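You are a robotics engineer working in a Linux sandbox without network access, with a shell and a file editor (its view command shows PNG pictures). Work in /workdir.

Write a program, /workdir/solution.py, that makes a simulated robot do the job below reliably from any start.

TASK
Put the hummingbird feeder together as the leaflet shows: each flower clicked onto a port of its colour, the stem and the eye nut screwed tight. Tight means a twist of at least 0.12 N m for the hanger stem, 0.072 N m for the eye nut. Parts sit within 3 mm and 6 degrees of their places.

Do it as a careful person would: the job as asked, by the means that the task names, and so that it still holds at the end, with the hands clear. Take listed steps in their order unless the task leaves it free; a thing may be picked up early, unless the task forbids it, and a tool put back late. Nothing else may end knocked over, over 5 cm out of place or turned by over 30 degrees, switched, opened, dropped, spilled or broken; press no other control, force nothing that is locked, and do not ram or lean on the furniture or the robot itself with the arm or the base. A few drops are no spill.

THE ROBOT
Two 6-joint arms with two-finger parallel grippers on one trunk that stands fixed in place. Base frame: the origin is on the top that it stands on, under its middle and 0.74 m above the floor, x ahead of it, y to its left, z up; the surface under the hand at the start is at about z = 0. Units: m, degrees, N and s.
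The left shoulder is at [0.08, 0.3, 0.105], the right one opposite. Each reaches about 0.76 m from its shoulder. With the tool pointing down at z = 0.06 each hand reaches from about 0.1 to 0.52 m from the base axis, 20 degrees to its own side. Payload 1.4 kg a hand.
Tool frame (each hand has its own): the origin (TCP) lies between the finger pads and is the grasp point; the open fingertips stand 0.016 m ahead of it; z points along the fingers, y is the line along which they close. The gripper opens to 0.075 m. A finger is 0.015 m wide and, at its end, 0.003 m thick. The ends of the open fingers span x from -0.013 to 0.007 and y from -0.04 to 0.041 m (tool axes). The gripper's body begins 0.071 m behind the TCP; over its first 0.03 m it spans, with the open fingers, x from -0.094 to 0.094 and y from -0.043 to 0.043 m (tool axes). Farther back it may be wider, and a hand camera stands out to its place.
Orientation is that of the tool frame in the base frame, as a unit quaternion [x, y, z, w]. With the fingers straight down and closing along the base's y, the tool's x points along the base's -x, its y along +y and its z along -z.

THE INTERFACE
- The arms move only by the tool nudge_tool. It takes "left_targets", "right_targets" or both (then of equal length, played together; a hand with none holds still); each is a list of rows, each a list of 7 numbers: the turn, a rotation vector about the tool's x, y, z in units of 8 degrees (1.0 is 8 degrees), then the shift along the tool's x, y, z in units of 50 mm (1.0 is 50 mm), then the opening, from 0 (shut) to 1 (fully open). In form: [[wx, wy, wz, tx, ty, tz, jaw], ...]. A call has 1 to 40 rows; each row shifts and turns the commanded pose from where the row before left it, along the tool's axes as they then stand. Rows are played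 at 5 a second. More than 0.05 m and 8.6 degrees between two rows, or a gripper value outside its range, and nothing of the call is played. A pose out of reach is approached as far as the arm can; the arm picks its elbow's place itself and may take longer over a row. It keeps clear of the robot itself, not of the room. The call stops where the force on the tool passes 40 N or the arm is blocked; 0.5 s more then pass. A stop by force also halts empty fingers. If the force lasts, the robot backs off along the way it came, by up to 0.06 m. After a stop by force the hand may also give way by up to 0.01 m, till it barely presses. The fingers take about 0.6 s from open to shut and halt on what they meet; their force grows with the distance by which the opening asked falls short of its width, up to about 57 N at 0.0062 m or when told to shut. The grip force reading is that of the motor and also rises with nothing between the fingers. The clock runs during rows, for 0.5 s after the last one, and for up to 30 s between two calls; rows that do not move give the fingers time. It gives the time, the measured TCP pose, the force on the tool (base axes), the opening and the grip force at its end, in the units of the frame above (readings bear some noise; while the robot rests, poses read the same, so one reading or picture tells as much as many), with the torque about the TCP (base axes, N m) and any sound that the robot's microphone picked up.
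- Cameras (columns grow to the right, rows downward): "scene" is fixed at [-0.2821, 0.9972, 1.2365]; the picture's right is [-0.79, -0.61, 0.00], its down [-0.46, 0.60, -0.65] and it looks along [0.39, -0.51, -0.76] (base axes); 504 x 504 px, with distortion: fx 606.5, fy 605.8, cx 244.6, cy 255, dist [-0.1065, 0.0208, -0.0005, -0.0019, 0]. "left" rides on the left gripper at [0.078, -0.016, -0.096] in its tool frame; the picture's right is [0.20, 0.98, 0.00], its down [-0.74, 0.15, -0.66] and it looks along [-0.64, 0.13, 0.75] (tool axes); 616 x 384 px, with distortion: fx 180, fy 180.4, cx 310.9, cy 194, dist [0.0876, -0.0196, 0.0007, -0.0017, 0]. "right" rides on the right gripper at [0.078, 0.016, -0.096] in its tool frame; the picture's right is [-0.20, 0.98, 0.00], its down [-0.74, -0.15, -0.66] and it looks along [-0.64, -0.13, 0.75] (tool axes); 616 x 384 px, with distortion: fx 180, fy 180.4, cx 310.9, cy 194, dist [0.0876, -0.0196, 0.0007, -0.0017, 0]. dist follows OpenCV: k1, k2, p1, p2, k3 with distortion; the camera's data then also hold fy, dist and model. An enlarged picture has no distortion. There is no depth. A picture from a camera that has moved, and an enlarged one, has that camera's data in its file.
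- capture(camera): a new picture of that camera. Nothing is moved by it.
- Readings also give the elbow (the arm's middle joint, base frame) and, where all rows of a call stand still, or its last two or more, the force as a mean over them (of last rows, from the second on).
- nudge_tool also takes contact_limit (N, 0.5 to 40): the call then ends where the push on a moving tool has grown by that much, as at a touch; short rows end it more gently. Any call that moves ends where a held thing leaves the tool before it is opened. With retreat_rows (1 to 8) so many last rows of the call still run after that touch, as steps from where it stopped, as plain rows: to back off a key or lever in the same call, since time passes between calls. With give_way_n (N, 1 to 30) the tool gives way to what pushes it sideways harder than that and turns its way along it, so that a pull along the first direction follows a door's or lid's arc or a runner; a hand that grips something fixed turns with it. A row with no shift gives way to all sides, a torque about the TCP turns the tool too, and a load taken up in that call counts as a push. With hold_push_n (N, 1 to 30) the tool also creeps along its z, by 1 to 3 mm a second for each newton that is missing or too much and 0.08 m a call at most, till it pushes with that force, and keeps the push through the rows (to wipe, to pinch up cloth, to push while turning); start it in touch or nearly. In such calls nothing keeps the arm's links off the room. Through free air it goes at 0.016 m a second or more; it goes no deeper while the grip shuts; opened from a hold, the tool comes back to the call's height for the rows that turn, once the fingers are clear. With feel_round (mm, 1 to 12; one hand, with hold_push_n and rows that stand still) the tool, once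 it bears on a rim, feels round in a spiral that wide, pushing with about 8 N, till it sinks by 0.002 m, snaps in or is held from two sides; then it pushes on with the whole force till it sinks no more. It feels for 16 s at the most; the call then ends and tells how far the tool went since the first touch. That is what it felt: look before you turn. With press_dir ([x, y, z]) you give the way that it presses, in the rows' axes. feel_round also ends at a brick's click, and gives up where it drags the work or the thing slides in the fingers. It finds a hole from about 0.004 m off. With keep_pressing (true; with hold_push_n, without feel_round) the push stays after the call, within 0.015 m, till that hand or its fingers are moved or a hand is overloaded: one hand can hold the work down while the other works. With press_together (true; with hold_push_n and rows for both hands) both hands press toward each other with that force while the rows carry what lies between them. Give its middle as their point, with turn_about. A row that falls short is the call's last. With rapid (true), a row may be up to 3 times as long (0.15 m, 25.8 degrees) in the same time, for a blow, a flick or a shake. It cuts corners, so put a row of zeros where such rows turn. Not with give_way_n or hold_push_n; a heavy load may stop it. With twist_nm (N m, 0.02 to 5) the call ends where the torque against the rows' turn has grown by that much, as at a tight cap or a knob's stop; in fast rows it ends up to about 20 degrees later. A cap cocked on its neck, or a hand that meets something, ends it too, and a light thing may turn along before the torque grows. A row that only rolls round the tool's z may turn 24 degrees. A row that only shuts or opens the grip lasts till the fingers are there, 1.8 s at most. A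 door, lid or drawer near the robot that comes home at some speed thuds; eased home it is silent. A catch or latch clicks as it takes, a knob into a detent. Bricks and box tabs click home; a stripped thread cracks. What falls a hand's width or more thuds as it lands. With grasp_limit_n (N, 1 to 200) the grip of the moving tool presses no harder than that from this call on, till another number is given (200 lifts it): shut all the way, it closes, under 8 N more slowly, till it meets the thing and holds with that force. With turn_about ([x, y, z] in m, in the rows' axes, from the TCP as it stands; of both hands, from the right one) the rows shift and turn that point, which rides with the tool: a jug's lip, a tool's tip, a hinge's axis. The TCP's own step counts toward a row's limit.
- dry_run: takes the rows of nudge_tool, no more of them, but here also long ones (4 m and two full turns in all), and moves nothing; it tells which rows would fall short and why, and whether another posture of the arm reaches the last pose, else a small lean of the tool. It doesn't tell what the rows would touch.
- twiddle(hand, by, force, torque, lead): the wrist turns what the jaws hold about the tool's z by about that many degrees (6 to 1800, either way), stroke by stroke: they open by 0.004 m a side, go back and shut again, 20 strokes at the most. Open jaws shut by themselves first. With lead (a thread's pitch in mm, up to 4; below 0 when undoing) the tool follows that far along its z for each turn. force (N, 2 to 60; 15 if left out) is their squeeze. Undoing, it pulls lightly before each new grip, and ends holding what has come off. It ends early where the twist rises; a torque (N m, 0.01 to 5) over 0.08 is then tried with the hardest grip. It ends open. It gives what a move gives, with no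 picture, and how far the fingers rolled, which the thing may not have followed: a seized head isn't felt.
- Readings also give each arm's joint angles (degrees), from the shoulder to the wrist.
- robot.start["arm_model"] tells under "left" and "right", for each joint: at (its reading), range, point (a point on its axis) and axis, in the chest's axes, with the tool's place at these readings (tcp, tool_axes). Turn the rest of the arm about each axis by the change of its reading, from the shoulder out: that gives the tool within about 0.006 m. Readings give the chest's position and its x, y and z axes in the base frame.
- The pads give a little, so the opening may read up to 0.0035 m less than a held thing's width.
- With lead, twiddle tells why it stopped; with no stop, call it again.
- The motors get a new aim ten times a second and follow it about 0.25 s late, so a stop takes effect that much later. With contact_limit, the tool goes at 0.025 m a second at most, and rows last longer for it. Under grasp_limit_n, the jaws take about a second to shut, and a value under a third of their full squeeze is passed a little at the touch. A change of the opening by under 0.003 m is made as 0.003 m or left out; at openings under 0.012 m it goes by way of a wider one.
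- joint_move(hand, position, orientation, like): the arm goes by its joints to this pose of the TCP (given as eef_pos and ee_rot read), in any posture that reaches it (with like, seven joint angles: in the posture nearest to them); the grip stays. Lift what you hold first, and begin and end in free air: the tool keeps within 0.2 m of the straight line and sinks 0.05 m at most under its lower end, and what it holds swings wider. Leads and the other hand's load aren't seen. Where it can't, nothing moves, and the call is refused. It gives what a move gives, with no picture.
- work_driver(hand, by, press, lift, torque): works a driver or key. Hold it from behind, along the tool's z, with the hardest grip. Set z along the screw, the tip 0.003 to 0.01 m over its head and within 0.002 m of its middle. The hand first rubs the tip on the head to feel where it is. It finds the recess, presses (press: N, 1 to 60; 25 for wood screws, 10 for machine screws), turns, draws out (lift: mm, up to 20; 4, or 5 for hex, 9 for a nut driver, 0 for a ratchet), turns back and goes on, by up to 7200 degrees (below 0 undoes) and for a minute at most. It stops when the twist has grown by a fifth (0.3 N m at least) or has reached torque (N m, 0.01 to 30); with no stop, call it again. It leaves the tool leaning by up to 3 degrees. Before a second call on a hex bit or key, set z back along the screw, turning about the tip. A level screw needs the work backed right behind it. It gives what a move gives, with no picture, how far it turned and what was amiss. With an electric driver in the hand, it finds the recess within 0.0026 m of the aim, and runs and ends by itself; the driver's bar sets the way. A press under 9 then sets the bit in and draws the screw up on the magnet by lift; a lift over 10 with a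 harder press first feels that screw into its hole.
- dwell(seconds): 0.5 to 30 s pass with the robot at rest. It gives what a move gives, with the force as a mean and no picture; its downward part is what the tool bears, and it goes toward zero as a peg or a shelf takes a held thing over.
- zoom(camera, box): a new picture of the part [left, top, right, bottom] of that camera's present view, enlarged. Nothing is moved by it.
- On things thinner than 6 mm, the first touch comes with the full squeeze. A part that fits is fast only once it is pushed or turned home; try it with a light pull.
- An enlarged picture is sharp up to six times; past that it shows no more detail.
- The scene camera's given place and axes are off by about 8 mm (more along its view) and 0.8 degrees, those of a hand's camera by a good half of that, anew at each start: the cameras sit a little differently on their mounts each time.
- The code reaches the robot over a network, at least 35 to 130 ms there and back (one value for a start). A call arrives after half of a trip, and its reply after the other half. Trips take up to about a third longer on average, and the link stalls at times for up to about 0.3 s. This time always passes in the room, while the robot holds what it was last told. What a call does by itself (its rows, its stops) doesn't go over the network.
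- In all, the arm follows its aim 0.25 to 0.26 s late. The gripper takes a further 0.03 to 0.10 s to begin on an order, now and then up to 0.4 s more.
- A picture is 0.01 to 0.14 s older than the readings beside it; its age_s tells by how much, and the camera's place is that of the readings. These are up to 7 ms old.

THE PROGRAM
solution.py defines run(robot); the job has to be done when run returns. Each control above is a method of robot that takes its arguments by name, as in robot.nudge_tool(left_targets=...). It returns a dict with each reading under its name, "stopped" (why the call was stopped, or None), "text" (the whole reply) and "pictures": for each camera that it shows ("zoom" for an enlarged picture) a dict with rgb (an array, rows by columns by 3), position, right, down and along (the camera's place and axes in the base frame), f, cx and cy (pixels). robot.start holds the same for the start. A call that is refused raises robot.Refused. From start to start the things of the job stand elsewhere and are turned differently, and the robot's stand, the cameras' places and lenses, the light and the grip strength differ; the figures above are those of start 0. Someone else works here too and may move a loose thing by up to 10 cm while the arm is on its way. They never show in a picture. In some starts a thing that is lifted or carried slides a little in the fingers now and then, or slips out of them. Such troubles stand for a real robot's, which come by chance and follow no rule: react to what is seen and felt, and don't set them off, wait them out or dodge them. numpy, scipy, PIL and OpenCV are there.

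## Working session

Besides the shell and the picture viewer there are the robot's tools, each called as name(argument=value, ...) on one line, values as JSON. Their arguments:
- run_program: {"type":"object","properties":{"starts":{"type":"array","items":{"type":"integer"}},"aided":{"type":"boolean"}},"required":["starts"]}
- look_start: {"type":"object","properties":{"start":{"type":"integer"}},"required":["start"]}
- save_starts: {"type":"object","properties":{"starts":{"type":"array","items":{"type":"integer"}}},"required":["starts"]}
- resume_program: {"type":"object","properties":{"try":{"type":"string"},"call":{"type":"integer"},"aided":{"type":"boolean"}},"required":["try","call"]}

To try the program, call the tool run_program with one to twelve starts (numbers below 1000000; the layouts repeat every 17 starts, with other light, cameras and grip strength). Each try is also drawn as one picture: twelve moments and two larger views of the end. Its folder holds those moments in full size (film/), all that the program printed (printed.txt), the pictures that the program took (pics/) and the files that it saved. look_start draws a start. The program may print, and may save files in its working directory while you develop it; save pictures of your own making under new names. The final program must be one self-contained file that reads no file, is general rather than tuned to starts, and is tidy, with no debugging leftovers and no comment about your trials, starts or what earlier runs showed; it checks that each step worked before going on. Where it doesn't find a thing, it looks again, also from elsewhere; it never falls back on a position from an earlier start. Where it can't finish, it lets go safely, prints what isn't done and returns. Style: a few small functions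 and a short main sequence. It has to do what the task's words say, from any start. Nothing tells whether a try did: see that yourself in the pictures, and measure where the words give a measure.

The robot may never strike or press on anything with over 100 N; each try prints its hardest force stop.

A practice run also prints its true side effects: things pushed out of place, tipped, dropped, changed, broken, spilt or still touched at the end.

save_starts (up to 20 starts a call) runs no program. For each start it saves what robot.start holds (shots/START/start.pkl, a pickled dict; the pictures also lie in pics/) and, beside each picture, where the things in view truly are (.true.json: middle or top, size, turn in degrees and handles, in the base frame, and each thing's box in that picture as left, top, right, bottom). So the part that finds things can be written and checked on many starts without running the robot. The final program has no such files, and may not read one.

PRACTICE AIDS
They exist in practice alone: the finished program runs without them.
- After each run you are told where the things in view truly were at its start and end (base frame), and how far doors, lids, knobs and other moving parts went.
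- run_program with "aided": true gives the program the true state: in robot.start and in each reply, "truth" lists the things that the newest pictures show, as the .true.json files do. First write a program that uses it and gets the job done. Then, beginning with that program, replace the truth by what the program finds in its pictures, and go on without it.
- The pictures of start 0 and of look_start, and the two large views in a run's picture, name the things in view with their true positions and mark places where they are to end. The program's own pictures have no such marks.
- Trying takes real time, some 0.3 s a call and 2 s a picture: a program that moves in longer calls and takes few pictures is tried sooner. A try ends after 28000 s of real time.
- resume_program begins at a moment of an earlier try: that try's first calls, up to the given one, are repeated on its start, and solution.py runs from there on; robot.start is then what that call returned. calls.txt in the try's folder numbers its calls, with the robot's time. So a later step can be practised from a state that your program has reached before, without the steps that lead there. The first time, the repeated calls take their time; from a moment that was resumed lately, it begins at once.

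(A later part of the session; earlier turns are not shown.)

```bash
cd /workdir/dev; ls -la; wc -l p*.py; cat p1_kin.py
```

```text
total 27780
drwxr-xr-x 2 agent agent     4096 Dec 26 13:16 .
drwxr-xr-x 7 agent agent     4096 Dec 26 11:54 ..
-rw-r--r-- 1 agent agent      665 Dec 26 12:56 build.py
-rw-r--r-- 1 agent agent     3372 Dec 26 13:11 dv.py
-rw-r--r-- 1 agent agent     2184 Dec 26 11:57 e1.py
-rw-r--r-- 1 agent agent     2307 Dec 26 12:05 e2.py
-rw-r--r-- 1 agent agent     1430 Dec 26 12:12 e3.py
-rw-r--r-- 1 agent agent      708 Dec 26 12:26 e4.py
-rw-r--r-- 1 agent agent     3240 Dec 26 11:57 explib.py
-rw-r--r-- 1 agent agent     5350 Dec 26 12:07 fit0.py
-rw-r--r-- 1 agent agent     2155 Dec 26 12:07 g1.py
-rw-r--r-- 1 agent agent      703 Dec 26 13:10 g10.py
-rw-r--r-- 1 agent agent      532 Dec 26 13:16 g11.py
-rw-r--r-- 1 agent agent     2969 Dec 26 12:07 g2.py
-rw-r--r-- 1 agent agent     4386 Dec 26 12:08 g3.py
-rw-r--r-- 1 agent agent     4400 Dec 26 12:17 g3b.py
-rw-r--r-- 1 agent agent     1774 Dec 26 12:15 g4.py
-rw-r--r-- 1 agent agent      668 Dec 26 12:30 g5.py
-rw-r--r-- 1 agent agent      957 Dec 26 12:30 g6.py
-rw-r--r-- 1 agent agent     1591 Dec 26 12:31 g7.py
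-rw-r--r-- 1 agent agent     1131 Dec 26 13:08 g8.py
-rw-r--r-- 1 agent agent     1293 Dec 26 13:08 g9.py
-rw-r--r-- 1 agent agent     4033 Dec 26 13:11 h_dev.py
-rw-r--r-- 1 agent agent     2715 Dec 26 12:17 kfit.py
-rw-r--r-- 1 agent agent     3071 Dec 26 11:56 kin.py
-rw-r--r-- 1 agent agent     1867 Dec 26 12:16 lay.py
-rw-r--r-- 1 agent agent     3198 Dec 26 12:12 old_motion0.py
-rw-r--r-- 1 agent agent      943 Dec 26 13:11 ov.py
-rw-r--r-- 1 agent agent     4724 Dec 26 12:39 p1_kin.py
-rw-r--r-- 1 agent agent     4439 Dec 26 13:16 p2_shapes.py
-rw-r--r-- 1 agent agent    11460 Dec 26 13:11 p3_vision.py
-rw-r--r-- 1 agent agent     3529 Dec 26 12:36 p3b_cal.py
-rw-r--r-- 1 agent agent    10518 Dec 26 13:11 p4_motion.py
-rw-r--r-- 1 agent agent     4564 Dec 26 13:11 p5_scene.py
-rw-r--r-- 1 agent agent     6659 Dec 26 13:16 p6_pick.py
-rw-r--r-- 1 agent agent     4084 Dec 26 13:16 p7_mount.py
-rw-r--r-- 1 agent agent 27769160 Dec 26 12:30 pics4.pkl
-rw-r--r-- 1 agent agent   151295 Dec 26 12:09 pnp4.pkl
-rw-r--r-- 1 agent agent    81702 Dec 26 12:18 pnp7_2.pkl
-rw-r--r-- 1 agent agent    75761 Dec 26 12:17 pnp7_5.pkl
-rw-r--r-- 1 agent agent    74553 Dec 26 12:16 pnp7_9.pkl
-rw-r--r-- 1 agent agent     1366 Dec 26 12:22 t1.py
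-rw-r--r-- 1 agent agent      508 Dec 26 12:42 t10.py
-rw-r--r-- 1 agent agent      747 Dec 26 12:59 t11.py
-rw-r--r-- 1 agent agent      943 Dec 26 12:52 t12.py
-rw-r--r-- 1 agent agent      746 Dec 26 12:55 t13.py
-rw-r--r-- 1 agent agent      796 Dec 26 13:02 t14.py
-rw-r--r-- 1 agent agent      204 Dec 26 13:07 t15.py
-rw-r--r-- 1 agent agent     1269 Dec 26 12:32 t2.py
-rw-r--r-- 1 agent agent     1990 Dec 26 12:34 t3.py
-rw-r--r-- 1 agent agent      679 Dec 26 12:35 t4.py
-rw-r--r-- 1 agent agent     1405 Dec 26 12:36 t5.py
-rw-r--r-- 1 agent agent     1283 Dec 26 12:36 t6.py
-rw-r--r-- 1 agent agent     1709 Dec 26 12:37 t7.py
-rw-r--r-- 1 agent agent     1498 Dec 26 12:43 t8.py
-rw-r--r-- 1 agent agent     1874 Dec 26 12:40 t9.py
-rw-r--r-- 1 agent agent      845 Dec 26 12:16 viz.py
-rw-r--r-- 1 agent agent     1774 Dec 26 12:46 x1.py
-rw-r--r-- 1 agent agent     1435 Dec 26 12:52 x2.py
-rw-r--r-- 1 agent agent     1342 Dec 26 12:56 x3.py
-rw-r--r-- 1 agent agent      610 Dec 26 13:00 x4.py
-rw-r--r-- 1 agent agent     1522 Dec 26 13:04 x5.py
-rw-r--r-- 1 agent agent     1223 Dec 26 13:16 x6.py
-rw-r--r-- 1 agent agent      940 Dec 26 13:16 xt.py
  145 p1_kin.py
   81 p2_shapes.py
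  209 p3_vision.py
   76 p3b_cal.py
  205 p4_motion.py
  104 p5_scene.py
  153 p6_pick.py
   85 p7_mount.py
 1058 total
import itertools
from typing import NamedTuple

import cv2
import numpy as np
from scipy.ndimage import gaussian_filter1d, map_coordinates
from scipy.optimize import least_squares
from scipy.spatial.transform import Rotation

# ------------------------------------------------------------------ geometry

MM = 1e-3
DEG = np.pi / 180
UP = np.array([0.0, 0.0, 1.0])


def rot(axis, angle):
    """Rotation about axis 0, 1 or 2 (x, y, z); a stack of them for an array of angles."""
    c, s = np.cos(angle), np.sin(angle)
    i, j = (axis + 1) % 3, (axis + 2) % 3
    R = np.zeros(np.shape(angle) + (3, 3))
    R[..., axis, axis] = 1
    R[..., i, i], R[..., i, j], R[..., j, i], R[..., j, j] = c, -s, s, c
    return R


def turn(vector):
    return Rotation.from_rotvec(vector).as_matrix()


def turn_vector(R):
    return Rotation.from_matrix(R).as_rotvec()


def unit(v):
    return np.asarray(v, float) / np.linalg.norm(v, axis=-1, keepdims=True)


def pose(p=(0, 0, 0), R=np.eye(3)):
    T = np.zeros(np.shape(R)[:-2] + (4, 4))
    T[..., :3, :3], T[..., :3, 3], T[..., 3, 3] = R, p, 1
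    return T


inv = np.linalg.inv


def apply(T, points):
    return np.asarray(points) @ np.swapaxes(T[..., :3, :3], -1, -2) + (T[:3, 3] if T.ndim == 2 else T[:, None, :3, 3])


def nudged(T, x):
    """T shifted by x[:3] and turned about its own origin by x[3:], both in the outer frame."""
    return pose(T[:3, 3] + x[:3], turn(x[3:]) @ T[:3, :3])


def pose_error(T, reference):
    """The shift and turn that nudge the reference to T."""
    return np.concatenate([T[..., :3, 3] - reference[..., :3, 3],
                           turn_vector(T[..., :3, :3] @ np.swapaxes(reference[..., :3, :3], -1, -2))], -1)


def lifted(T, height):
    return pose(UP * height) @ T


def swung(T, centre, angle, axis=UP):
    """T turned about the line through centre."""
    return pose(centre, turn(axis * angle)) @ pose(-np.asarray(centre)) @ T


def heading(v):
    return np.arctan2(v[1], v[0])


def wrapped(angle, period=2 * np.pi):
    return (angle + period / 2) % period - period / 2


def slant(a, b=UP):
    return np.arccos(np.clip(np.dot(a, b), -1, 1))


# ---------------------------------------------------------------- kinematics
# Joints are in radians from the posture with the upper arm upright and the tool pointing down.

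SIDE = {"left": 1.0, "right": -1.0}
TOOL_DOWN = np.diag([-1.0, 1.0, -1.0])
WRIST_TO_TCP = np.array([0.044, 0.0, 0.1663])
JOINT_LOW = np.array([-140, -84, -85, -175, -84, -114]) * DEG
JOINT_HIGH = np.array([140, 114, 82, -3.5, 84, 114]) * DEG


def arm_base(hand):
    return np.array([0.06, 0.3 * SIDE[hand], 0.0])


def skeleton(hand, q):
    """Shoulder, elbow, forearm end and wrist centre, and the tool pose, for one posture or a stack."""
    q = np.asarray(q).T
    swing = rot(2, q[0])
    hand_axes = swing @ rot(1, q[1] + q[2] + q[3])
    shoulder = arm_base(hand) + swing @ [0.02, 0, 0.105]
    elbow = shoulder + swing @ rot(1, q[1]) @ [0, 0, 0.264]
    knuckle = elbow + swing @ rot(1, q[1] + q[2]) @ [0.245, 0, 0.06]
    wrist = knuckle + hand_axes @ [0, 0, -0.074]
    R = hand_axes @ rot(0, q[4]) @ rot(2, q[5]) @ TOOL_DOWN
    return shoulder, elbow, knuckle, wrist, pose(wrist + R @ WRIST_TO_TCP, R)


def forward(hand, q):
    return skeleton(hand, q)[-1]


def inverse(hand, T, stretch=0.97):
    """Joints for a tool pose; NaN where it lies beyond the arm's length."""
    wrist = T[:3, 3] - T[:3, :3] @ WRIST_TO_TCP - arm_base(hand)
    swing = heading(wrist)
    M = rot(2, -swing) @ T[:3, :3] @ TOOL_DOWN
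    pitch, side, roll = np.arctan2(M[0, 2], M[2, 2]), -np.arcsin(np.clip(M[1, 2], -1, 1)), np.arctan2(M[1, 0], M[1, 1])
    x = np.hypot(wrist[0], wrist[1]) - 0.02 + 0.074 * np.sin(pitch)
    z = wrist[2] - 0.105 + 0.074 * np.cos(pitch)
    upper, fore = 0.264, np.hypot(0.245, 0.06)
    c = (x * x + z * z - upper ** 2 - fore ** 2) / (2 * upper * fore)
    if abs(c) > stretch:
        return np.full(6, np.nan)
    bend = np.arccos(c)
    shoulder = np.arctan2(x, z) - np.arctan2(fore * np.sin(bend), upper + fore * c)
    elbow = bend - np.arctan2(0.245, 0.06)
    return np.array([swing, shoulder, elbow, pitch - shoulder - elbow, side, roll])


def joint_margin(q):
    """Degrees left to the nearest joint limit over all postures q; negative when out of reach."""
    q = np.asarray(q)
    return -90.0 if np.isnan(q).any() else min((q - JOINT_LOW).min(), (JOINT_HIGH - q).min()) / DEG


def tool_axes(yaw, lean):
    """Tool that points down and, by lean, toward the heading yaw; the camera is then behind and below."""
    return rot(2, yaw) @ rot(1, -lean) @ TOOL_DOWN


def bearing(hand, point):
    return heading(np.asarray(point)[:2] - arm_base(hand)[:2])
```

```bash
cd /workdir/dev; cat p2_shapes.py p3_vision.py
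```

```text
# --------------------------------------------------------------------- parts
# Sizes are written in mm. A part's frame lies on the table under it, with z up.


def around(radius, n):
    return radius * rot(2, np.arange(n) * 2 * np.pi / n)[:, :2, 0]


def circle(radius, z, at=(0, 0), n=48):
    return np.c_[around(radius, n) + at, np.full(n, z)] * MM


def lathe(*profile, at=(0, 0), n=48):
    """A convex piece, turned from (radius, z) pairs."""
    return np.vstack([circle(radius, z, at, n) for radius, z in profile])


def hoop(section, n):
    """The convex pieces of a ring with the given (radius, z) section."""
    cuts = np.stack([circle(radius, z, n=n) for radius, z in section], 1)
    return [np.vstack(pair) for pair in zip(cuts, np.roll(cuts, 1, 0))]


def moved(T, pieces):
    return [apply(T, piece) for piece in pieces]


def pieces_of(shape):
    return [piece for _, pieces in shape for piece in pieces]


class Kind(NamedTuple):
    name: str
    shape: list  # (colour, convex pieces), the lowest first, whose outline shows against what lies behind
    body: list  # (radius, bottom, top) of the cylinders that enclose it
    patch: tuple  # colour, height, inner and outer radius of its patch from above, and its least contrast
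    period: float = 0  # degrees after which it looks the same again; 0 for a round thing


def flower_shape(colour, profile):
    return [(colour, [lathe(*profile, at=at, n=24) for at in around(7.3, 5)]), ("black", [circle(1.85, 11)])]


def hand_shape(width):
    """The fingers and their carriage in the tool's frame."""
    cuts = [[(x, y, z) for x in xs for y in (-0.5, thick)] for z, xs, thick in ((16.5, (-5, 7.5), 3.5), (-24, (-18, 8), 12), (-62, (-85, 9), 28))]
    cuts = np.array(cuts) * MM + (0, width / 2, 0)
    carriage = np.array(list(itertools.product((-95, 10), (-45, 45), (-62, -90)))) * MM
    return [np.vstack(cuts[k:k + 2]) * (1, side, 1) for k in (0, 1) for side in (1, -1)] + [carriage]


PETAL = [(4, 0), (6.7, 2.5), (7.6, 5.5), (7.6, 8.5), (7.3, 11)]
PORTS = [(colour, at) for colour, at in zip(["yellow", "white"] * 3, around(53, 6))]
SPOKE = np.vstack([circle(2, r, at=(0, 4), n=8)[:, [2, 0, 1]] for r in (79, 101)])
EYE = moved(pose(UP * 28 * MM, rot(0, 90 * DEG)), hoop(around(2, 12) + (11, 0), 12))
NUT_PIECES = [lathe((11.9, 0), (13, 1.1), (13, 12.2), (4, 18.3))] + EYE
NUT_LYING = pose([-14 * MM, 0, 13 * MM], rot(1, 90 * DEG) @ rot(2, 90 * DEG))

BASIN = Kind("basin", [("white", [lathe((83, 27), (83, 30.3), n=96), lathe((74.4, 30), (74.4, 42.5), n=96)]),
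                       ("yellow", [lathe((2.8, 43), (2.8, 84))])],
             [(83, 0, 43), (3, 0, 84)], ("white", 35, 0, 78, 4))
RING = Kind("perch ring", [("red", hoop(around(2.9, 12) + (101, 3), 36) + hoop([(76, 0), (76, 10.8), (79.5, 0), (79.5, 10.8)], 36)
                            + [SPOKE @ rot(2, k * 60 * DEG) for k in range(6)])],
            [(104, 0, 11)], ("red", 5, 72, 106, 20), 60)
COVER = Kind("cover", [("red", [lathe((77, 0), (79, 2.5), (76, 6), n=96), lathe((13, 6), (13, 22))])]
             + [(colour, [circle(10.2, 6, at), lathe((3.5, 6), (3.5, 14), at=at)]) for colour, at in PORTS],
             [(79, 0, 14), (13, 0, 22)], ("red", 5, 0, 77, 50), 120)
YELLOW = Kind("yellow flower", flower_shape("yellow", PETAL), [(14, 0, 11)], ("yellow", 7, 0, 12, 50), 72)
WHITE = Kind("white flower", flower_shape("white", PETAL[2:]), [(14, 0, 11)], ("white", 9, 0, 11, 8), 72)  # its foot lies in shade
SEAL = Kind("sealing ring", [("black", [lathe((11.55, 0), (12, 0.45), (12, 7.55), (11.55, 8))])], [(12, 0, 8)], ("black", 4, 0, 10, 50))
STEM = Kind("hanger stem", [("yellow", [lathe((11.9, 0), (13, 1.1), (13, 12.5), (4, 18.3)), lathe((3.9, 18), (3.9, 66)),
                                        lathe((4, 64), (11, 67.6), (11, 70)), lathe((2.8, 70), (2.8, 121))])],
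            [(13, 0, 18), (4, 0, 121), (11, 64, 70)], ("yellow", 7, 0, 11, 35))
GUARD = Kind("rain guard", [("green", [lathe((60, 0), (60, 1), (12, 19), n=96), lathe((12, 19), (12, 28))])],
             [(60, 0, 8), (40, 0, 16), (12, 0, 28)], ("green", 3, 0, 58, 30))
MOAT = Kind("ant moat", [("red", [lathe((26, 0), (28, 1.5), (28, 26))])], [(28, 0, 27)], ("red", 13, 0, 25, 35))
NUT = Kind("eye nut", [("yellow", moved(NUT_LYING, NUT_PIECES))], [(22, 0, 26)], ("yellow", 13, 0, 18, 25), 360)
LARGE = [COVER, BASIN, RING, GUARD, MOAT]
KIT = LARGE + [STEM] + [YELLOW] * 3 + [NUT, SEAL] + [WHITE] * 3


# -------------------------------------------------------------------- vision

# How far a part may be from where it is expected: shift and turn along x, y and z.
ROUGHLY = (0.02, 0.02, 0.015, 0.06, 0.06, 0.5)
ON_TABLE = (0.02, 0.02, 0.003, 0.015, 0.015, 0.5)


class Picture:
    """An undistorted picture with the pose of its camera, and the arm and posture it was taken from."""

    def __init__(self, data, camera, hand=None, q=None):
        self.rgb, self.camera, self.hand, self.q = data["rgb"].astype(np.float32), camera, hand, q
        self.f, self.centre = data["f"], np.array([data["cx"], data["cy"]])
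        self.size = np.array(self.rgb.shape[1::-1])
        r, g, b = cv2.split(self.rgb)
        self.shade = dict(red=r - g, green=g - r, yellow=np.minimum(r, g) - b, white=np.minimum(r, g),
                          black=-np.maximum(np.maximum(r, g), b))
        self.dark = self.shade["black"] > -65
        self.screen = np.zeros(self.dark.shape, np.uint8)  # where the hand, or what it holds, hides the view

    def hide(self, pieces, T):
        self.screen = self.screen | silhouette(self, pieces, T)[2]

    def pixels(self, points):
        P = apply(inv(self.camera), points)
        return P[..., :2] / np.maximum(P[..., 2:], 0.01) * self.f + self.centre

    def ray(self, pixel):
        return unit(self.camera[:3, :3] @ np.r_[(pixel - self.centre) / self.f, 1])

    def inside(self, pixels, border=3):
        return ((pixels > border) & (pixels < self.size - 1 - border)).all(-1)


def sample(image, pixels, order=1):
    return map_coordinates(image, [pixels[..., 1], pixels[..., 0]], order=order, mode="nearest")


def silhouette(picture, pieces, T):
    """The pieces' corners in space, the two ends of each side of their outlines, and the mask that they cover."""
    points = apply(T, np.vstack(pieces))
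    pixels = picture.pixels(points).astype(np.float32)
    mask, sides, first = np.zeros(picture.dark.shape, np.uint8), [], 0
    for piece in pieces:
        hull = first + cv2.convexHull(pixels[first:first + len(piece)], returnPoints=False)[:, 0]
        cv2.fillConvexPoly(mask, np.int32(pixels[hull] * 16), 1, shift=4)
        sides.append([hull, np.r_[hull[1:], hull[0]]])
        first += len(piece)
    return points, np.hstack(sides), mask


def outline(picture, pieces, T, screen):
    """Points along the part of the pieces' outline that is in view, its outward normals, and the screen with the pieces added."""
    points, (a, b), mask = silhouette(picture, pieces, T)
    side = picture.pixels(points[b]) - picture.pixels(points[a])
    length = np.linalg.norm(side, axis=1) + 1e-9
    run = np.cumsum(length)
    along = np.arange(0.5, run[-1], np.clip(run[-1] / 150, 1.5, 6))
    k = np.searchsorted(run, along)
    points = points[b[k]] + (points[a[k]] - points[b[k]]) * ((run[k] - along) / length[k])[:, None]
    normals = side[k, ::-1] * (1, -1) / length[k, None]
    beside = picture.pixels(points) + 2 * normals
    keep = picture.inside(beside) & (sample(mask | screen, beside, 0) == 0)
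    return points[keep], normals[keep], mask | screen


def edge_offsets(picture, colour, pixels, normals, reach):
    """How far along each normal the colour ends, and whether it clearly does; NaN where a finger is in the way."""
    steps = np.arange(-reach - 2, reach + 2.1, 0.5)
    profile = sample(picture.shade[colour], pixels[:, None] + normals[:, None] * steps[:, None])
    fall = -2 * gaussian_filter1d(profile, 2, axis=1, order=1)
    k = 2 + np.argmax((fall * np.exp(-0.5 * (steps / reach) ** 2))[:, 2:-2], axis=1)
    before, peak, after = (fall[np.arange(len(k)), k + d] for d in (-1, 0, 1))
    offsets = steps[k] + 0.25 * np.clip((before - after) / np.minimum(before - 2 * peak + after, -1e-6), -2, 2)
    if colour != "black":
        hidden = sample(picture.dark, pixels + normals * (offsets[:, None] + 3), 0) | sample(picture.dark, pixels - normals, 0)
        offsets[hidden] = np.nan
    return offsets, peak > 4


def fit(picture, shape, guess, spread, doubt=0.008):
    """Pull a shape onto its edges in the picture, from a guess that is off by up to doubt.
    Gives the pose, its covariance and the share of the outline that lies on an edge."""
    T, prior = guess, np.diag(np.r_[np.array(spread, float) ** -2, 0.3 ** -2])
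    reach = np.clip(doubt * picture.f / np.linalg.norm(T[:3, 3] - picture.camera[:3, 3]), 3, 40)
    for reach in np.geomspace(reach, 2.5, 6):
        slopes, offsets, clear, screen = [], [], [], picture.screen
        for colour, pieces in reversed(shape):
            points, normals, screen = outline(picture, pieces, T, screen)
            if not colour:
                continue
            offset, strong = edge_offsets(picture, colour, picture.pixels(points), normals, reach)
            P = apply(inv(picture.camera), points)
            push = np.c_[normals, -(normals * P[:, :2]).sum(1) / P[:, 2]] * picture.f / P[:, 2:] @ picture.camera[:3, :3].T
            slopes.append(np.c_[push, np.cross(points - T[:3, 3], push), np.ones(len(P))])
            offsets.append(offset)
            clear.append(strong)
        slopes, offsets, clear = np.vstack(slopes), np.hstack(offsets), np.hstack(clear)
        shown = ~np.isnan(offsets)
        J, y = slopes[shown & clear], offsets[shown & clear]
        drift, step = np.r_[pose_error(T, guess), 0], np.zeros(7)
        for scale in np.geomspace(reach, reach / 4, 4):
            weight = 1 / (1 + ((y - J @ step) / scale) ** 2) / (scale ** 2 * max(0.5, len(y) / 150))
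            information = J.T * weight @ J + prior
            step = np.linalg.solve(information, J.T * weight @ y - prior @ drift)
        T = nudged(T, step[:6])
    return T, inv(information)[:6, :6], (abs(y - J @ step) < 0.6 + picture.f / 600).sum() / max(shown.sum(), 15)


def best_turn(picture, kind, guess):
    """The turn about z and the small shift that put most of a part's colours where the picture has them."""
    shifts = np.mgrid[-2:3, -2:3, :1].reshape(3, -1).T * (3.5 if kind.period == 360 else 2) * MM
    turns = rot(2, np.arange(0, kind.period, min(kind.period / 12, 10)) * DEG)
    poses = guess @ pose(shifts, turns[:, None].repeat(len(shifts), 1)).reshape(-1, 4, 4)
    score = 0
    for colour, pieces in kind.shape:
        marks = np.vstack([0.3 * p.mean(0) + 0.7 * p[::1 + sum(map(len, pieces)) // 60] for p in pieces])
        score = score + sample(picture.shade[colour], picture.pixels(apply(poses, marks)), 0).mean(1)
    return poses[np.argmax(score)]


def match(picture, kind, guess, spread, doubt=0.008):
    """Fit a part whose turn about z is not known."""
    if 0 < kind.period < 360:
        guess = fit(picture, kind.shape[:1], guess, spread, doubt)[0]
    if kind.period:
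        guess, doubt = best_turn(picture, kind, guess), 0.004
    return fit(picture, kind.shape, guess, spread, doubt)


def patch_votes(picture, kind, grid, cell):
    """For each cell of a grid on the table, how clearly a patch like the part stands out there from plain surroundings."""
    colour, height, inner, outer, least = kind.patch
    points = grid + UP * height * MM
    pixels = picture.pixels(points).astype(np.float32)
    valid = picture.inside(pixels) & (unit(picture.camera[:3, 3] - points)[..., 2] > 0.4)
    robot = cv2.remap(np.uint8(picture.dark), pixels, None, cv2.INTER_NEAREST)
    if colour == "black":
        robot = cv2.morphologyEx(robot, cv2.MORPH_OPEN, np.ones((11, 11)))
    shade, valid = cv2.remap(picture.shade[colour], pixels, None, cv2.INTER_LINEAR), np.float32(valid & (robot == 0))
    n = int((outer + 20) * MM / cell)
    radius = np.hypot(*np.mgrid[-n:n + 1, -n:n + 1]) * cell / MM

    def means(zone, *images):
        share, *sums = (cv2.filter2D(valid * image, -1, np.float32(zone / zone.sum())) for image in (1, *images))
        return [np.where(share > 0.5, total / np.maximum(share, 0.1), np.nan) for total in sums]

    around_it, square = means((radius > outer + 7) & (radius < outer + 20), shade, shade ** 2)
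    contrast = means((radius >= inner) & (radius <= outer), shade)[0] - around_it
    return np.nan_to_num(contrast / (abs(contrast) + least + 2 * np.sqrt(abs(square - around_it ** 2))) - 0.15)


def patches(pictures, kind, centre, reach, most):
    """The places within reach of centre where the pictures best agree on a patch like the part."""
    outer = kind.patch[3] * MM
    cell = max(0.003, outer / 14)
    margin = int((outer + 0.02) / cell)
    x, y = (np.arange(-n, n + 1) * cell for n in np.int32(np.full(2, reach) / cell) + margin)
    grid = np.dstack(np.meshgrid(centre[0] + x, centre[1] + y, 0))
    inner = np.s_[margin:-margin, margin:-margin]
    votes, grid, found = sum(patch_votes(picture, kind, grid, cell) for picture in pictures)[inner], grid[inner], []
    while len(found) < most and votes.max() > 0:
        found.append(grid[np.unravel_index(votes.argmax(), votes.shape)])
        votes[np.linalg.norm(grid - found[-1], axis=-1) < outer + 0.015] = 0
    return found


def stands_alone(picture, kind, T):
    """Whether what was fitted has the part's hue and lies on a plain surface."""
    mask = silhouette(picture, kind.shape[0][1], T)[2]
    width = max(2, int(0.004 * picture.f / np.linalg.norm(T[:3, 3] - picture.camera[:3, 3])))
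    near, far = (cv2.dilate(mask, np.ones((3, 3)), iterations=k * width) for k in (1, 3))
    band = picture.rgb[(far > near) & ~picture.dark]
    if len(band) < 10 or not mask.any():
        return False
    plain = np.ptp(band, axis=1) < 0.25 * band.max(1)
    if plain.mean() < 0.5:
        return False
    r, g, b = np.median(picture.rgb[(mask > 0) & (~picture.dark | (kind is SEAL))], axis=0) / np.median(band[plain], axis=0)
    return {"yellow": 0.86 < g / r < 1.05 if kind is YELLOW else 0.65 < g / r < 0.89, "red": g < 0.6 * r, "green": g > 1.3 * r,
            "white": min(r, g, b) > 0.85, "black": max(r, g, b) < 0.5}[kind.patch[0]]


def detect(picture, kind, centre, reach, most, spread=ON_TABLE):
    """Pose, covariance and score of each likely part of a kind within reach of centre."""
    fits = [match(picture, kind, pose(place), spread) for place in patches([picture], kind, centre, reach, most)]
    return [(T, covariance, score) for T, covariance, score in fits
            if score > 0.55 and abs(T[2, 3]) < 3 * spread[2] and stands_alone(picture, kind, T)]


LEAFLET_SLOPE = np.arctan2(0.143, 0.265)
LEAFLET_PRINT = {"red": [(150, 58), (150, 128), (50, 120), (-52, 35), (-52, 120), (-150, 120), (-52, 232), (-150, 218), (48, 27)],
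                 "green": [(150, 24), (-50, 65), (-148, 155), (-138, 52), (-165, 52)]}


def find_leaflet(pictures):
    """The pose of the middle of the leaflet's front edge, from the red and green of its drawings."""
    tries = np.mgrid[0.34:0.7:0.015, -0.5:0.7:0.012, -0.35:0.36:0.07].reshape(3, -1).T
    for finer in (0.3, 0.1, 0):
        poses, score = pose(tries * (1, 1, 0), rot(2, tries[:, 2])), 0
        for colour, marks in LEAFLET_PRINT.items():
            points = apply(poses, np.insert(marks, 0, 0, axis=1) * MM @ rot(1, LEAFLET_SLOPE).T)
            for picture in pictures:
                pixels = picture.pixels(points)
                score = score + (np.clip(sample(picture.shade[colour], pixels, 0), 0, 50) * picture.inside(pixels)).sum(1)
        tries = tries[np.argmax(score)] + np.mgrid[-5:6, -5:6, -5:6].reshape(3, -1).T * finer * np.array([0.015, 0.012, 0.07])
    return poses[np.argmax(score)]
```

```bash
cd /workdir/dev; cat p3b_cal.py p4_motion.py p5_scene.py
```

```text
# --------------------------------------------------------------- calibration
# Per arm: six joint offsets, then the shift and turn of its base, then those of its camera.

USUAL_ERRORS = np.r_[np.zeros(10), -0.9 * DEG, np.zeros(7)]
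ERROR_SPREAD = np.r_[np.array([0.5, 0.5, 0.8, 2.5, 1.2, 2]) * DEG, np.array([10, 3, 3]) * MM, np.array([0.2, 0.25, 0.05]) * DEG,
                     np.full(3, 5 * MM), np.full(3, 0.35 * DEG)]
FINGERTIPS = np.array([[6.1, -39, 13.7], [6.1, 39, 13.7]]) * MM


def true_stand(hand, errors):
    return nudged(pose(arm_base(hand)), errors[6:12]) @ pose(-arm_base(hand))


def true_tool(hand, errors, q):
    return true_stand(hand, errors) @ forward(hand, q + errors[:6])


def camera_mount(hand, errors):
    right, along = unit([0.2025 * SIDE[hand], 0.9793, 0]), unit([-0.6423, 0.1324 * SIDE[hand], 0.755])
    axes = Rotation.from_matrix(np.c_[right, np.cross(along, right), along]).as_matrix()
    return nudged(pose([0.078, -0.0162 * SIDE[hand], -0.0965], axes), errors[12:])


class Sighting(NamedTuple):
    hand: str
    q: np.ndarray
    seen: np.ndarray  # the part's pose in the camera's frame
    weight: np.ndarray  # turns its errors of place and tilt into standard deviations


def sighting(picture, T, covariance):
    floor = np.diag(np.r_[[1 * MM] * 3, [0.3 * DEG] * 2] ** 2)
    return Sighting(picture.hand, picture.q, inv(picture.camera) @ T, inv(np.linalg.cholesky(covariance[:5, :5] + floor)))


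def calibrate(groups, tips):
    """The arms' errors that make all sightings of each part (a group) agree on one upright pose on the table."""
    index = np.repeat(np.arange(len(groups)), [len(group) for group in groups])
    hands, q, seen, weight = map(np.array, zip(*itertools.chain(*groups)))

    def unpack(x):
        return dict(zip(SIDE, USUAL_ERRORS + ERROR_SPREAD * x.reshape(2, -1)))

    def poses(errors):
        T = np.zeros_like(seen)
        for hand, e in errors.items():
            T[hands == hand] = true_tool(hand, e, q[hands == hand]) @ camera_mount(hand, e) @ seen[hands == hand]
        return T

    def misfit(x):
        errors = unpack(x[:36])
        T = poses(errors)
        off = np.c_[T[:, :2, 3] - x[36:].reshape(-1, 2)[index] / 100, T[:, 2, 3], -T[:, 1, 2], T[:, 0, 2]]
        off = (weight @ off[..., None])[..., 0]
        size = (off ** 2).sum(1, keepdims=True) / 10 + 1e-9
        tip_off = [(unit(apply(inv(camera_mount(hand, errors[hand])), FINGERTIPS)) - rays).ravel() / 0.001 for hand, rays in tips.items()]
        return np.hstack([(off * np.sqrt(np.log1p(size) / size)).ravel(), *tip_off, x[:36]])

    T = poses(unpack(np.zeros(36)))
    x = np.r_[np.zeros(36), np.ravel([np.median(T[index == k, :2, 3], axis=0) * 100 for k in range(len(groups))])]
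    x = least_squares(misfit, x, max_nfev=40, ftol=1e-4).x
    return unpack(x[:36]), x[36:].reshape(-1, 2) / 100


def fingertip_rays(pictures):
    """The directions of the open fingers' two tips, from pictures of them before different backgrounds."""
    picture, rays = pictures[0], []
    dark = np.max([-p.shade["black"] for p in pictures], axis=0) < 110
    dark = cv2.morphologyEx(np.uint8(dark), cv2.MORPH_OPEN, np.ones((3, 3)))
    rows, columns = np.nonzero(dark)
    for half in (columns < picture.centre[0], columns > picture.centre[0]):
        end = np.argsort(rows[half], kind="stable")[:int(picture.f ** 2 / 4000)]
        rays.append(np.r_[(np.array([columns[half][end].mean(), rows[half][end].mean()]) - picture.centre) / picture.f, 1])
    return unit(rays)


# -------------------------------------------------------------------- motion

FULL_OPENING = 0.075
STIFFNESS = np.array([80, 85, 80, 10, 10, 10])  # N m per radian


def friction(q):
    """How far each joint trails its aim; the shoulder's share grows with its load."""
    return np.array([0.34, max(0.55, 0.85 + np.sin(q[1])), 0.86, 0.74, 0.62, 0.62]) * DEG


def yielding(hand, q, force):
    """How far the joints give when the tool pushes with a force."""
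    T = forward(hand, q)
    return pose_error(forward(hand, q + np.eye(6) * 1e-5), T)[:, :3] @ force / 1e-5 / STIFFNESS


class Failed(Exception):
    """A step did not work out."""


class Arm:
    """One arm: its readings, corrected by its calibration, and its moves by postures."""

    def __init__(self, robot, hand):
        self.robot, self.hand, self.errors = robot, hand, USUAL_ERRORS
        self.read(robot.start)
        self.aim, self.way, self.load, self.opening = self.q, np.zeros(6), np.zeros(6), FULL_OPENING
        self.held, self.grip = None, None  # the part in the fingers, and its pose in the tool's frame

    def read(self, reply):
        self.reply, self.width = reply, reply[self.hand + "_width"]
        axes = Rotation.from_quat(reply[self.hand + "_ee_rot"]).as_matrix()
        self.q = inverse(self.hand, pose(reply[self.hand + "_eef_pos"], axes), stretch=1)

    def tool(self, q=None):
        return true_tool(self.hand, self.errors, self.q if q is None else q)

    def camera(self, q=None):
        return self.tool(q) @ camera_mount(self.hand, self.errors)

    def joints(self, T):
        return inverse(self.hand, inv(true_stand(self.hand, self.errors)) @ T) - self.errors[:6]

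    def rows(self, postures, pushes):
        """Rows that lead each joint by as much as it trails, and by as much as it gives under a downward push."""
        rest, rows = self.q, []
        for q, push in zip(postures, np.broadcast_to(pushes, len(postures))):
            moving, load = abs(q - rest) > 0.1 * DEG, yielding(self.hand, q, -UP * push)
            self.way, rest = np.where(moving, np.sign(q - rest), self.way), np.where(moving, q, rest)
            aim, self.load = np.where(moving, q + friction(q) * self.way, self.aim - self.load) + load, load
            step, self.aim = inv(forward(self.hand, self.aim)) @ forward(self.hand, aim), aim
            rows.append(np.r_[turn_vector(step[:3, :3]) / (8 * DEG), step[:3, 3] / 0.05, self.opening / FULL_OPENING].tolist())
        return rows

    def photo(self, points=None, margin=0.0):
        """A picture of the whole view, or one enlarged to show the points with a margin round them."""
        centre = half = np.array([308.0, 192.0])
        if points is not None:
            P = apply(inv(self.camera()), np.vstack([points + offset for offset in np.r_[np.eye(3), -np.eye(3)] * margin]))
            pixels = np.clip(centre + 190 * P[:, :2] / np.maximum(P[:, 2:], 0.01), 0, 2 * centre)
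            half = half * np.clip((np.ptp(pixels, axis=0) / 2 / half).max(), 1 / 5, 1)
            centre = np.clip((pixels.min(0) + pixels.max(0)) / 2, half, 2 * centre - half)
        data = self.robot.zoom(camera=self.hand, box=np.r_[centre - half, centre + half].tolist())["pictures"]["zoom"]
        picture = Picture(data, self.camera(), self.hand, self.q)
        picture.hide(hand_shape(self.width), self.tool())
        return picture


def play(moves, touching=False, push=0.0, **options):
    """Run postures, given as lists of one length by arm, and note where the arms got to."""
    robot = next(iter(moves)).robot
    reply = robot.nudge_tool(**{arm.hand + "_targets": arm.rows(postures, push) for arm, postures in moves.items()}, **options)
    cut_short = bool(reply["stopped"]) or "out of reach" in reply["text"]
    for arm in moves:
        before = arm.q
        arm.read(reply)
        if cut_short or not touching:
            slid = cut_short | ((arm.q - before) * arm.way > 1.5 * DEG)
            lag = friction(arm.q)
            arm.aim, arm.load = arm.q + np.where(slid, lag * arm.way, np.clip(arm.aim - arm.q, -lag, lag)), np.zeros(6)
    return reply


def paced(hand, corners, speed):
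    """Postures at one row's distance along straight lines between joint postures, slowing toward the end."""
    path = np.vstack([np.linspace(a, b, 12) for a, b in zip(corners, corners[1:])])
    T = forward(hand, path)
    steps = pose_error(T[1:], T[:-1])
    rows = np.maximum(np.linalg.norm(steps[:, :3], axis=1) / 0.05, np.linalg.norm(steps[:, 3:], axis=1) / (11 * DEG)) / speed
    run = np.r_[0, np.cumsum(rows + 1e-9)]
    left = np.r_[0, 0.15, 0.5, np.arange(1.1, run[-1], 1)]
    return np.array([np.interp(run[-1] - left[left < run[-1]][::-1], run, joint) for joint in path.T]).T


def sweep(routes, speed=1.0, touching=False):
    """Move arms together through their routes' postures."""
    paths = {arm: paced(arm.hand, [arm.q, *route], speed) for arm, route in routes.items()}
    n = max(map(len, paths.values())) + 1
    for first in range(0, n, 40):
        rows = np.arange(first, min(first + 40, n))
        reply = play({arm: path[np.minimum(rows, len(path) - 1)] for arm, path in paths.items()}, touching, rapid=True)
        if reply["stopped"]:
            break
    return reply


def between(A, B, n):
    """n poses on the straight way from A to B."""
    return [nudged(A, pose_error(B, A) * k / n) for k in range(1, n + 1)]


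def slide(arm, T, speed=0.3, touching=False):
    """Move the tool along a straight line."""
    route = [arm.joints(P) for P in between(arm.tool(), T, 4)]
    if joint_margin(route) < -2.5:
        raise Failed("out of the %s arm's reach" % arm.hand)
    return sweep({arm: route}, speed, touching)


def set_jaws(arm, opening, **options):
    arm.opening = min(opening, FULL_OPENING)
    return play({arm: [arm.q]}, True, **options)


# ----------------------------------------------------------------- clearance


def hand_spheres(hand, opening):
    """Spheres (x, y, z, radius) in the tool's frame that enclose the hand; the two fingertips come first."""
    y = opening / 2 / MM
    finger = [(0, y + 2, 11, 5), (-3, y + 4, -4, 10), (-8, y + 8, -25, 15), (-10, y + 12, -52, 19), (-40, y + 12, -54, 19),
              (-75, y + 10, -66, 16), (-44, 30, -82, 33)]
    body = [(-44, 0, -120, 35), (-44, 0, -170, 55), (40, -8 * SIDE[hand], -110, 13), (85, -17 * SIDE[hand], -104, 22)]
    return np.array([(a, side * b, c, r) for a, b, c, r in finger for side in (1, -1)] + body) * MM


def arm_spheres(arm, q, opening, carried=()):
    """Centres and radii of spheres round the hand, what it carries and the forearm, for a stack of postures."""
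    _, elbow, knuckle, wrist, _ = skeleton(arm.hand, q)
    spheres = np.vstack([hand_spheres(arm.hand, opening), *carried])
    links = [elbow + (knuckle - elbow) * share for share in np.linspace(0, 1, 5)] + [wrist]
    return np.hstack([apply(arm.tool(q), spheres[:, :3]), np.stack(links, 1)]), np.r_[spheres[:, 3], [0.045] * len(links)]


def part_spheres(kind, grip):
    rims = [circle(radius, z, n=6 + int(radius / 5)) for radius, *ends in kind.body for z in ends]
    return [np.insert(apply(grip, rim), 3, 0, axis=1) for rim in rims]


def gap_to_rod(points, a, b, radius):
    share = np.clip(((points - a) * (b - a)).sum(-1) / ((b - a) ** 2).sum(-1), 0, 1)
    return np.linalg.norm(points - a - share[..., None] * (b - a), axis=-1) - radius


def clearance(scene, arm, q, opening, carried=(), ignore=(), other_posture=None):
    """For each posture, the least gap to the things, the robot itself and, but for the fingers' ends, the table."""
    q = np.atleast_2d(q)
    points, radii = arm_spheres(arm, q, opening, carried)
    shoulder, elbow = (joint[:, None] for joint in skeleton(arm.hand, q)[:2])
    gaps = [gap_to_rod(points, np.zeros(3), np.array([-0.17, 0, 0.56]), 0.06), points[..., 2] + 0.02 * (radii < 0.012)]
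    own = np.minimum(gap_to_rod(points, arm_base(arm.hand), shoulder, 0.06), gap_to_rod(points, shoulder, elbow, 0.045))
    gaps.append(np.where(np.arange(len(radii)) < len(radii) - 6, own, 1))
    other = scene.other(arm)
    other_posture = other.q if other_posture is None else other_posture
    centres, sizes = arm_spheres(other, other_posture[None], other.opening)
    gaps.append((np.linalg.norm(points[:, :, None] - centres[0, 6:], axis=-1) - sizes[6:]).min(-1) - 0.02)
    other_shoulder, other_elbow = skeleton(other.hand, other_posture)[:2]
    gaps += [gap_to_rod(points, arm_base(other.hand), other_shoulder, 0.07), gap_to_rod(points, other_shoulder, other_elbow, 0.06)]
    x, y, z = np.moveaxis(apply(inv(scene.leaflet), points), -1, 0)
    gaps.append(np.max([z * np.sin(LEAFLET_SLOPE) - x * np.cos(LEAFLET_SLOPE), abs(y) - 0.215, z - 0.27, x - 0.2], axis=0))
    for part in scene.parts:
        if part not in ignore and part is not arm.held:
            x, y, z = np.moveaxis(points - part.pose[:3, 3], -1, 0)
            for radius, bottom, top in np.array(part.kind.body) * MM:
                gaps.append(np.hypot(np.maximum(np.hypot(x, y) - radius, 0), np.maximum(np.maximum(bottom - z, z - top), 0)))
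    return (np.min(gaps, axis=0) - radii).min(1)


def travel(scene, arm, goal, speed=1.0):
    """Go to a posture by the shortest of many routes that keeps well clear of everything."""
    carried = part_spheres(arm.held.kind, arm.grip) if arm.held else ()
    ends = clearance(scene, arm, [arm.q, goal], arm.opening, carried)

    def shortfall(route):
        path = paced(arm.hand, [arm.q, *route], 0.4)
        tips = arm.tool(path)[:, :3, 3]
        wanted = np.min([ends[k] - 0.002 + 0.25 * np.linalg.norm(tips - arm.tool(q)[:3, 3], axis=1) for k, q in enumerate((arm.q, goal))], axis=0)
        return (np.minimum(wanted, 0.025) - clearance(scene, arm, path, arm.opening, carried)).max(initial=0)

    random, routes = np.random.default_rng(0), [[goal]]
    for size in np.linspace(0.03, 1, 150):
        rise = size * (np.array([0, -25, -12, 10, 0, 0]) + random.normal(size=(2, 6)) * (12, 15, 15, 20, 8, 30)) * DEG
        share = np.sort(random.random(2) * 2 - 0.5).clip(0, 1)[:, None]
        routes.append([*np.clip(arm.q + (goal - arm.q) * share + rise, JOINT_LOW, JOINT_HIGH), goal])
    best = np.inf, None
    for route in routes:
        best = min(best, (shortfall(route), route), key=lambda entry: entry[0])
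        if best[0] <= 0:
            break
    if best[0] > 0.015:
        raise Failed("no free way for the %s arm" % arm.hand)
    return sweep({arm: best[1]}, speed)


# --------------------------------------------------------------------- scene


class Part:
    def __init__(self, kind, T):
        self.kind, self.pose = kind, T

    @property
    def place(self):
        return self.pose[:3, 3]

    def corners(self):
        return apply(self.pose, np.vstack(pieces_of(self.kind.shape)))


def apart(a, b):
    return np.linalg.norm(np.asarray(a)[:2] - np.asarray(b)[:2])


def look_out(azimuth, roll=0):
    """A posture high over the table with the tool pointing down."""
    return np.array([azimuth, 0, 0, -6, 0, roll]) * DEG


class Scene:
    """The two arms and what they have seen."""

    def __init__(self, robot):
        self.robot, self.parts, self.leaflet, self.feeder = robot, [], None, None
        self.left, self.right = self.arms = Arm(robot, "left"), Arm(robot, "right")

    def other(self, arm):
        return self.right if arm is self.left else self.left

    def of(self, kind):
        return [part for part in self.parts if part.kind is kind]

    def calibrate(self, groups, tips, pictures):
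        errors, places = calibrate(groups, tips)
        for arm in self.arms:
            arm.errors = errors[arm.hand]
            for picture in pictures:
                if picture.hand == arm.hand:
                    picture.camera = arm.camera(picture.q)
        return places

    def has_room_for(self, kind, place, among):
        """Whether a part could lie there: not in the robot's feet, behind the leaflet's front or within a known part."""
        x, y, _ = apply(inv(self.leaflet), place)
        in_foot = abs(place[0] - 0.06) < 0.04 and abs(abs(place[1]) - 0.3) < 0.105 or apart(place, (0, 0)) < 0.06
        return not (in_foot or (x > -0.005 and abs(y) < 0.215)
                    or any(apart(place, part.place) < 0.85 * MM * (part.kind.body[0][0] + kind.body[0][0]) for part in among))


def gather(scene, pictures, kinds, known=(), spread=ON_TABLE):
    """The parts of the given kinds that the pictures show best, each with its sightings."""
    found = {}
    for kind, wanted in itertools.groupby(kinds):
        count, candidates = len(list(wanted)), []
        places = [place for place in patches(pictures, kind, (0.3, 0), (0.45, 0.88), 30) if scene.has_room_for(kind, place, [*known, *found])]
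        for place in places[:count + 3]:
            views = sorted((p for p in pictures if p.inside(p.pixels(place))), key=lambda p: apart(p.camera[:3, 3], place))
            seen = [(score, T, sighting(picture, T, covariance)) for picture in views[:9]
                    for T, covariance, score in detect(picture, kind, place, 4 * spread[2], 1, spread)]
            if sum(entry[0] - 0.6 for entry in seen) > 0.25:
                candidates.append(sorted(seen, key=lambda entry: -entry[0]))
        for seen in sorted(candidates, key=lambda seen: -sum(entry[0] - 0.6 for entry in seen))[:count]:
            T = seen[0][1]
            found[Part(kind, pose(T[:3, 3] * (1, 1, 0), rot(2, heading(T[:, 0]))))] = [entry[2] for entry in seen]
    return found


def look_round(scene, azimuths, pictures, tips):
    rolls = [-90, 0, 90]
    for pair in azimuths:
        for roll in rolls:
            sweep({arm: [look_out(azimuth, roll)] for arm, azimuth in zip(scene.arms, pair)}, 1.2)
            for arm in scene.arms:
                pictures.append(arm.photo())
                if roll == 0:
                    tips[arm.hand].append(arm.photo(apply(arm.tool(), FINGERTIPS), 0.012))
        rolls.reverse()


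def survey(scene):
    """Look over the table with both hands, calibrate the arms on what they see, and note where everything lies."""
    sweep({arm: [arm.q + np.array([0, -9, -3, 2, 0, 0]) * DEG, look_out(arm.q[0] / DEG), look_out(0)] for arm in scene.arms})
    pictures, tips = [], {"left": [], "right": []}
    for azimuths in ([(-55, -55), (0, 0), (55, 55)], [(100, 28), (28, -28), (-28, -100)]):
        look_round(scene, azimuths, pictures, tips)
        rays = {hand: fingertip_rays(tips[hand]) for hand in tips}
        scene.leaflet = find_leaflet(pictures)
        scene.calibrate(gather(scene, pictures, LARGE, spread=ROUGHLY).values(), rays, pictures)
        scene.leaflet = find_leaflet(pictures)
        found = gather(scene, pictures, KIT)
        for part, place in zip(found, scene.calibrate(found.values(), rays, pictures)):
            part.pose[:2, 3] = place
        scene.parts = list(found)
        if len(found) == len(KIT):
            scene.feeder = scene.of(BASIN)[0]
            return
    raise Failed("not all parts were found")
```

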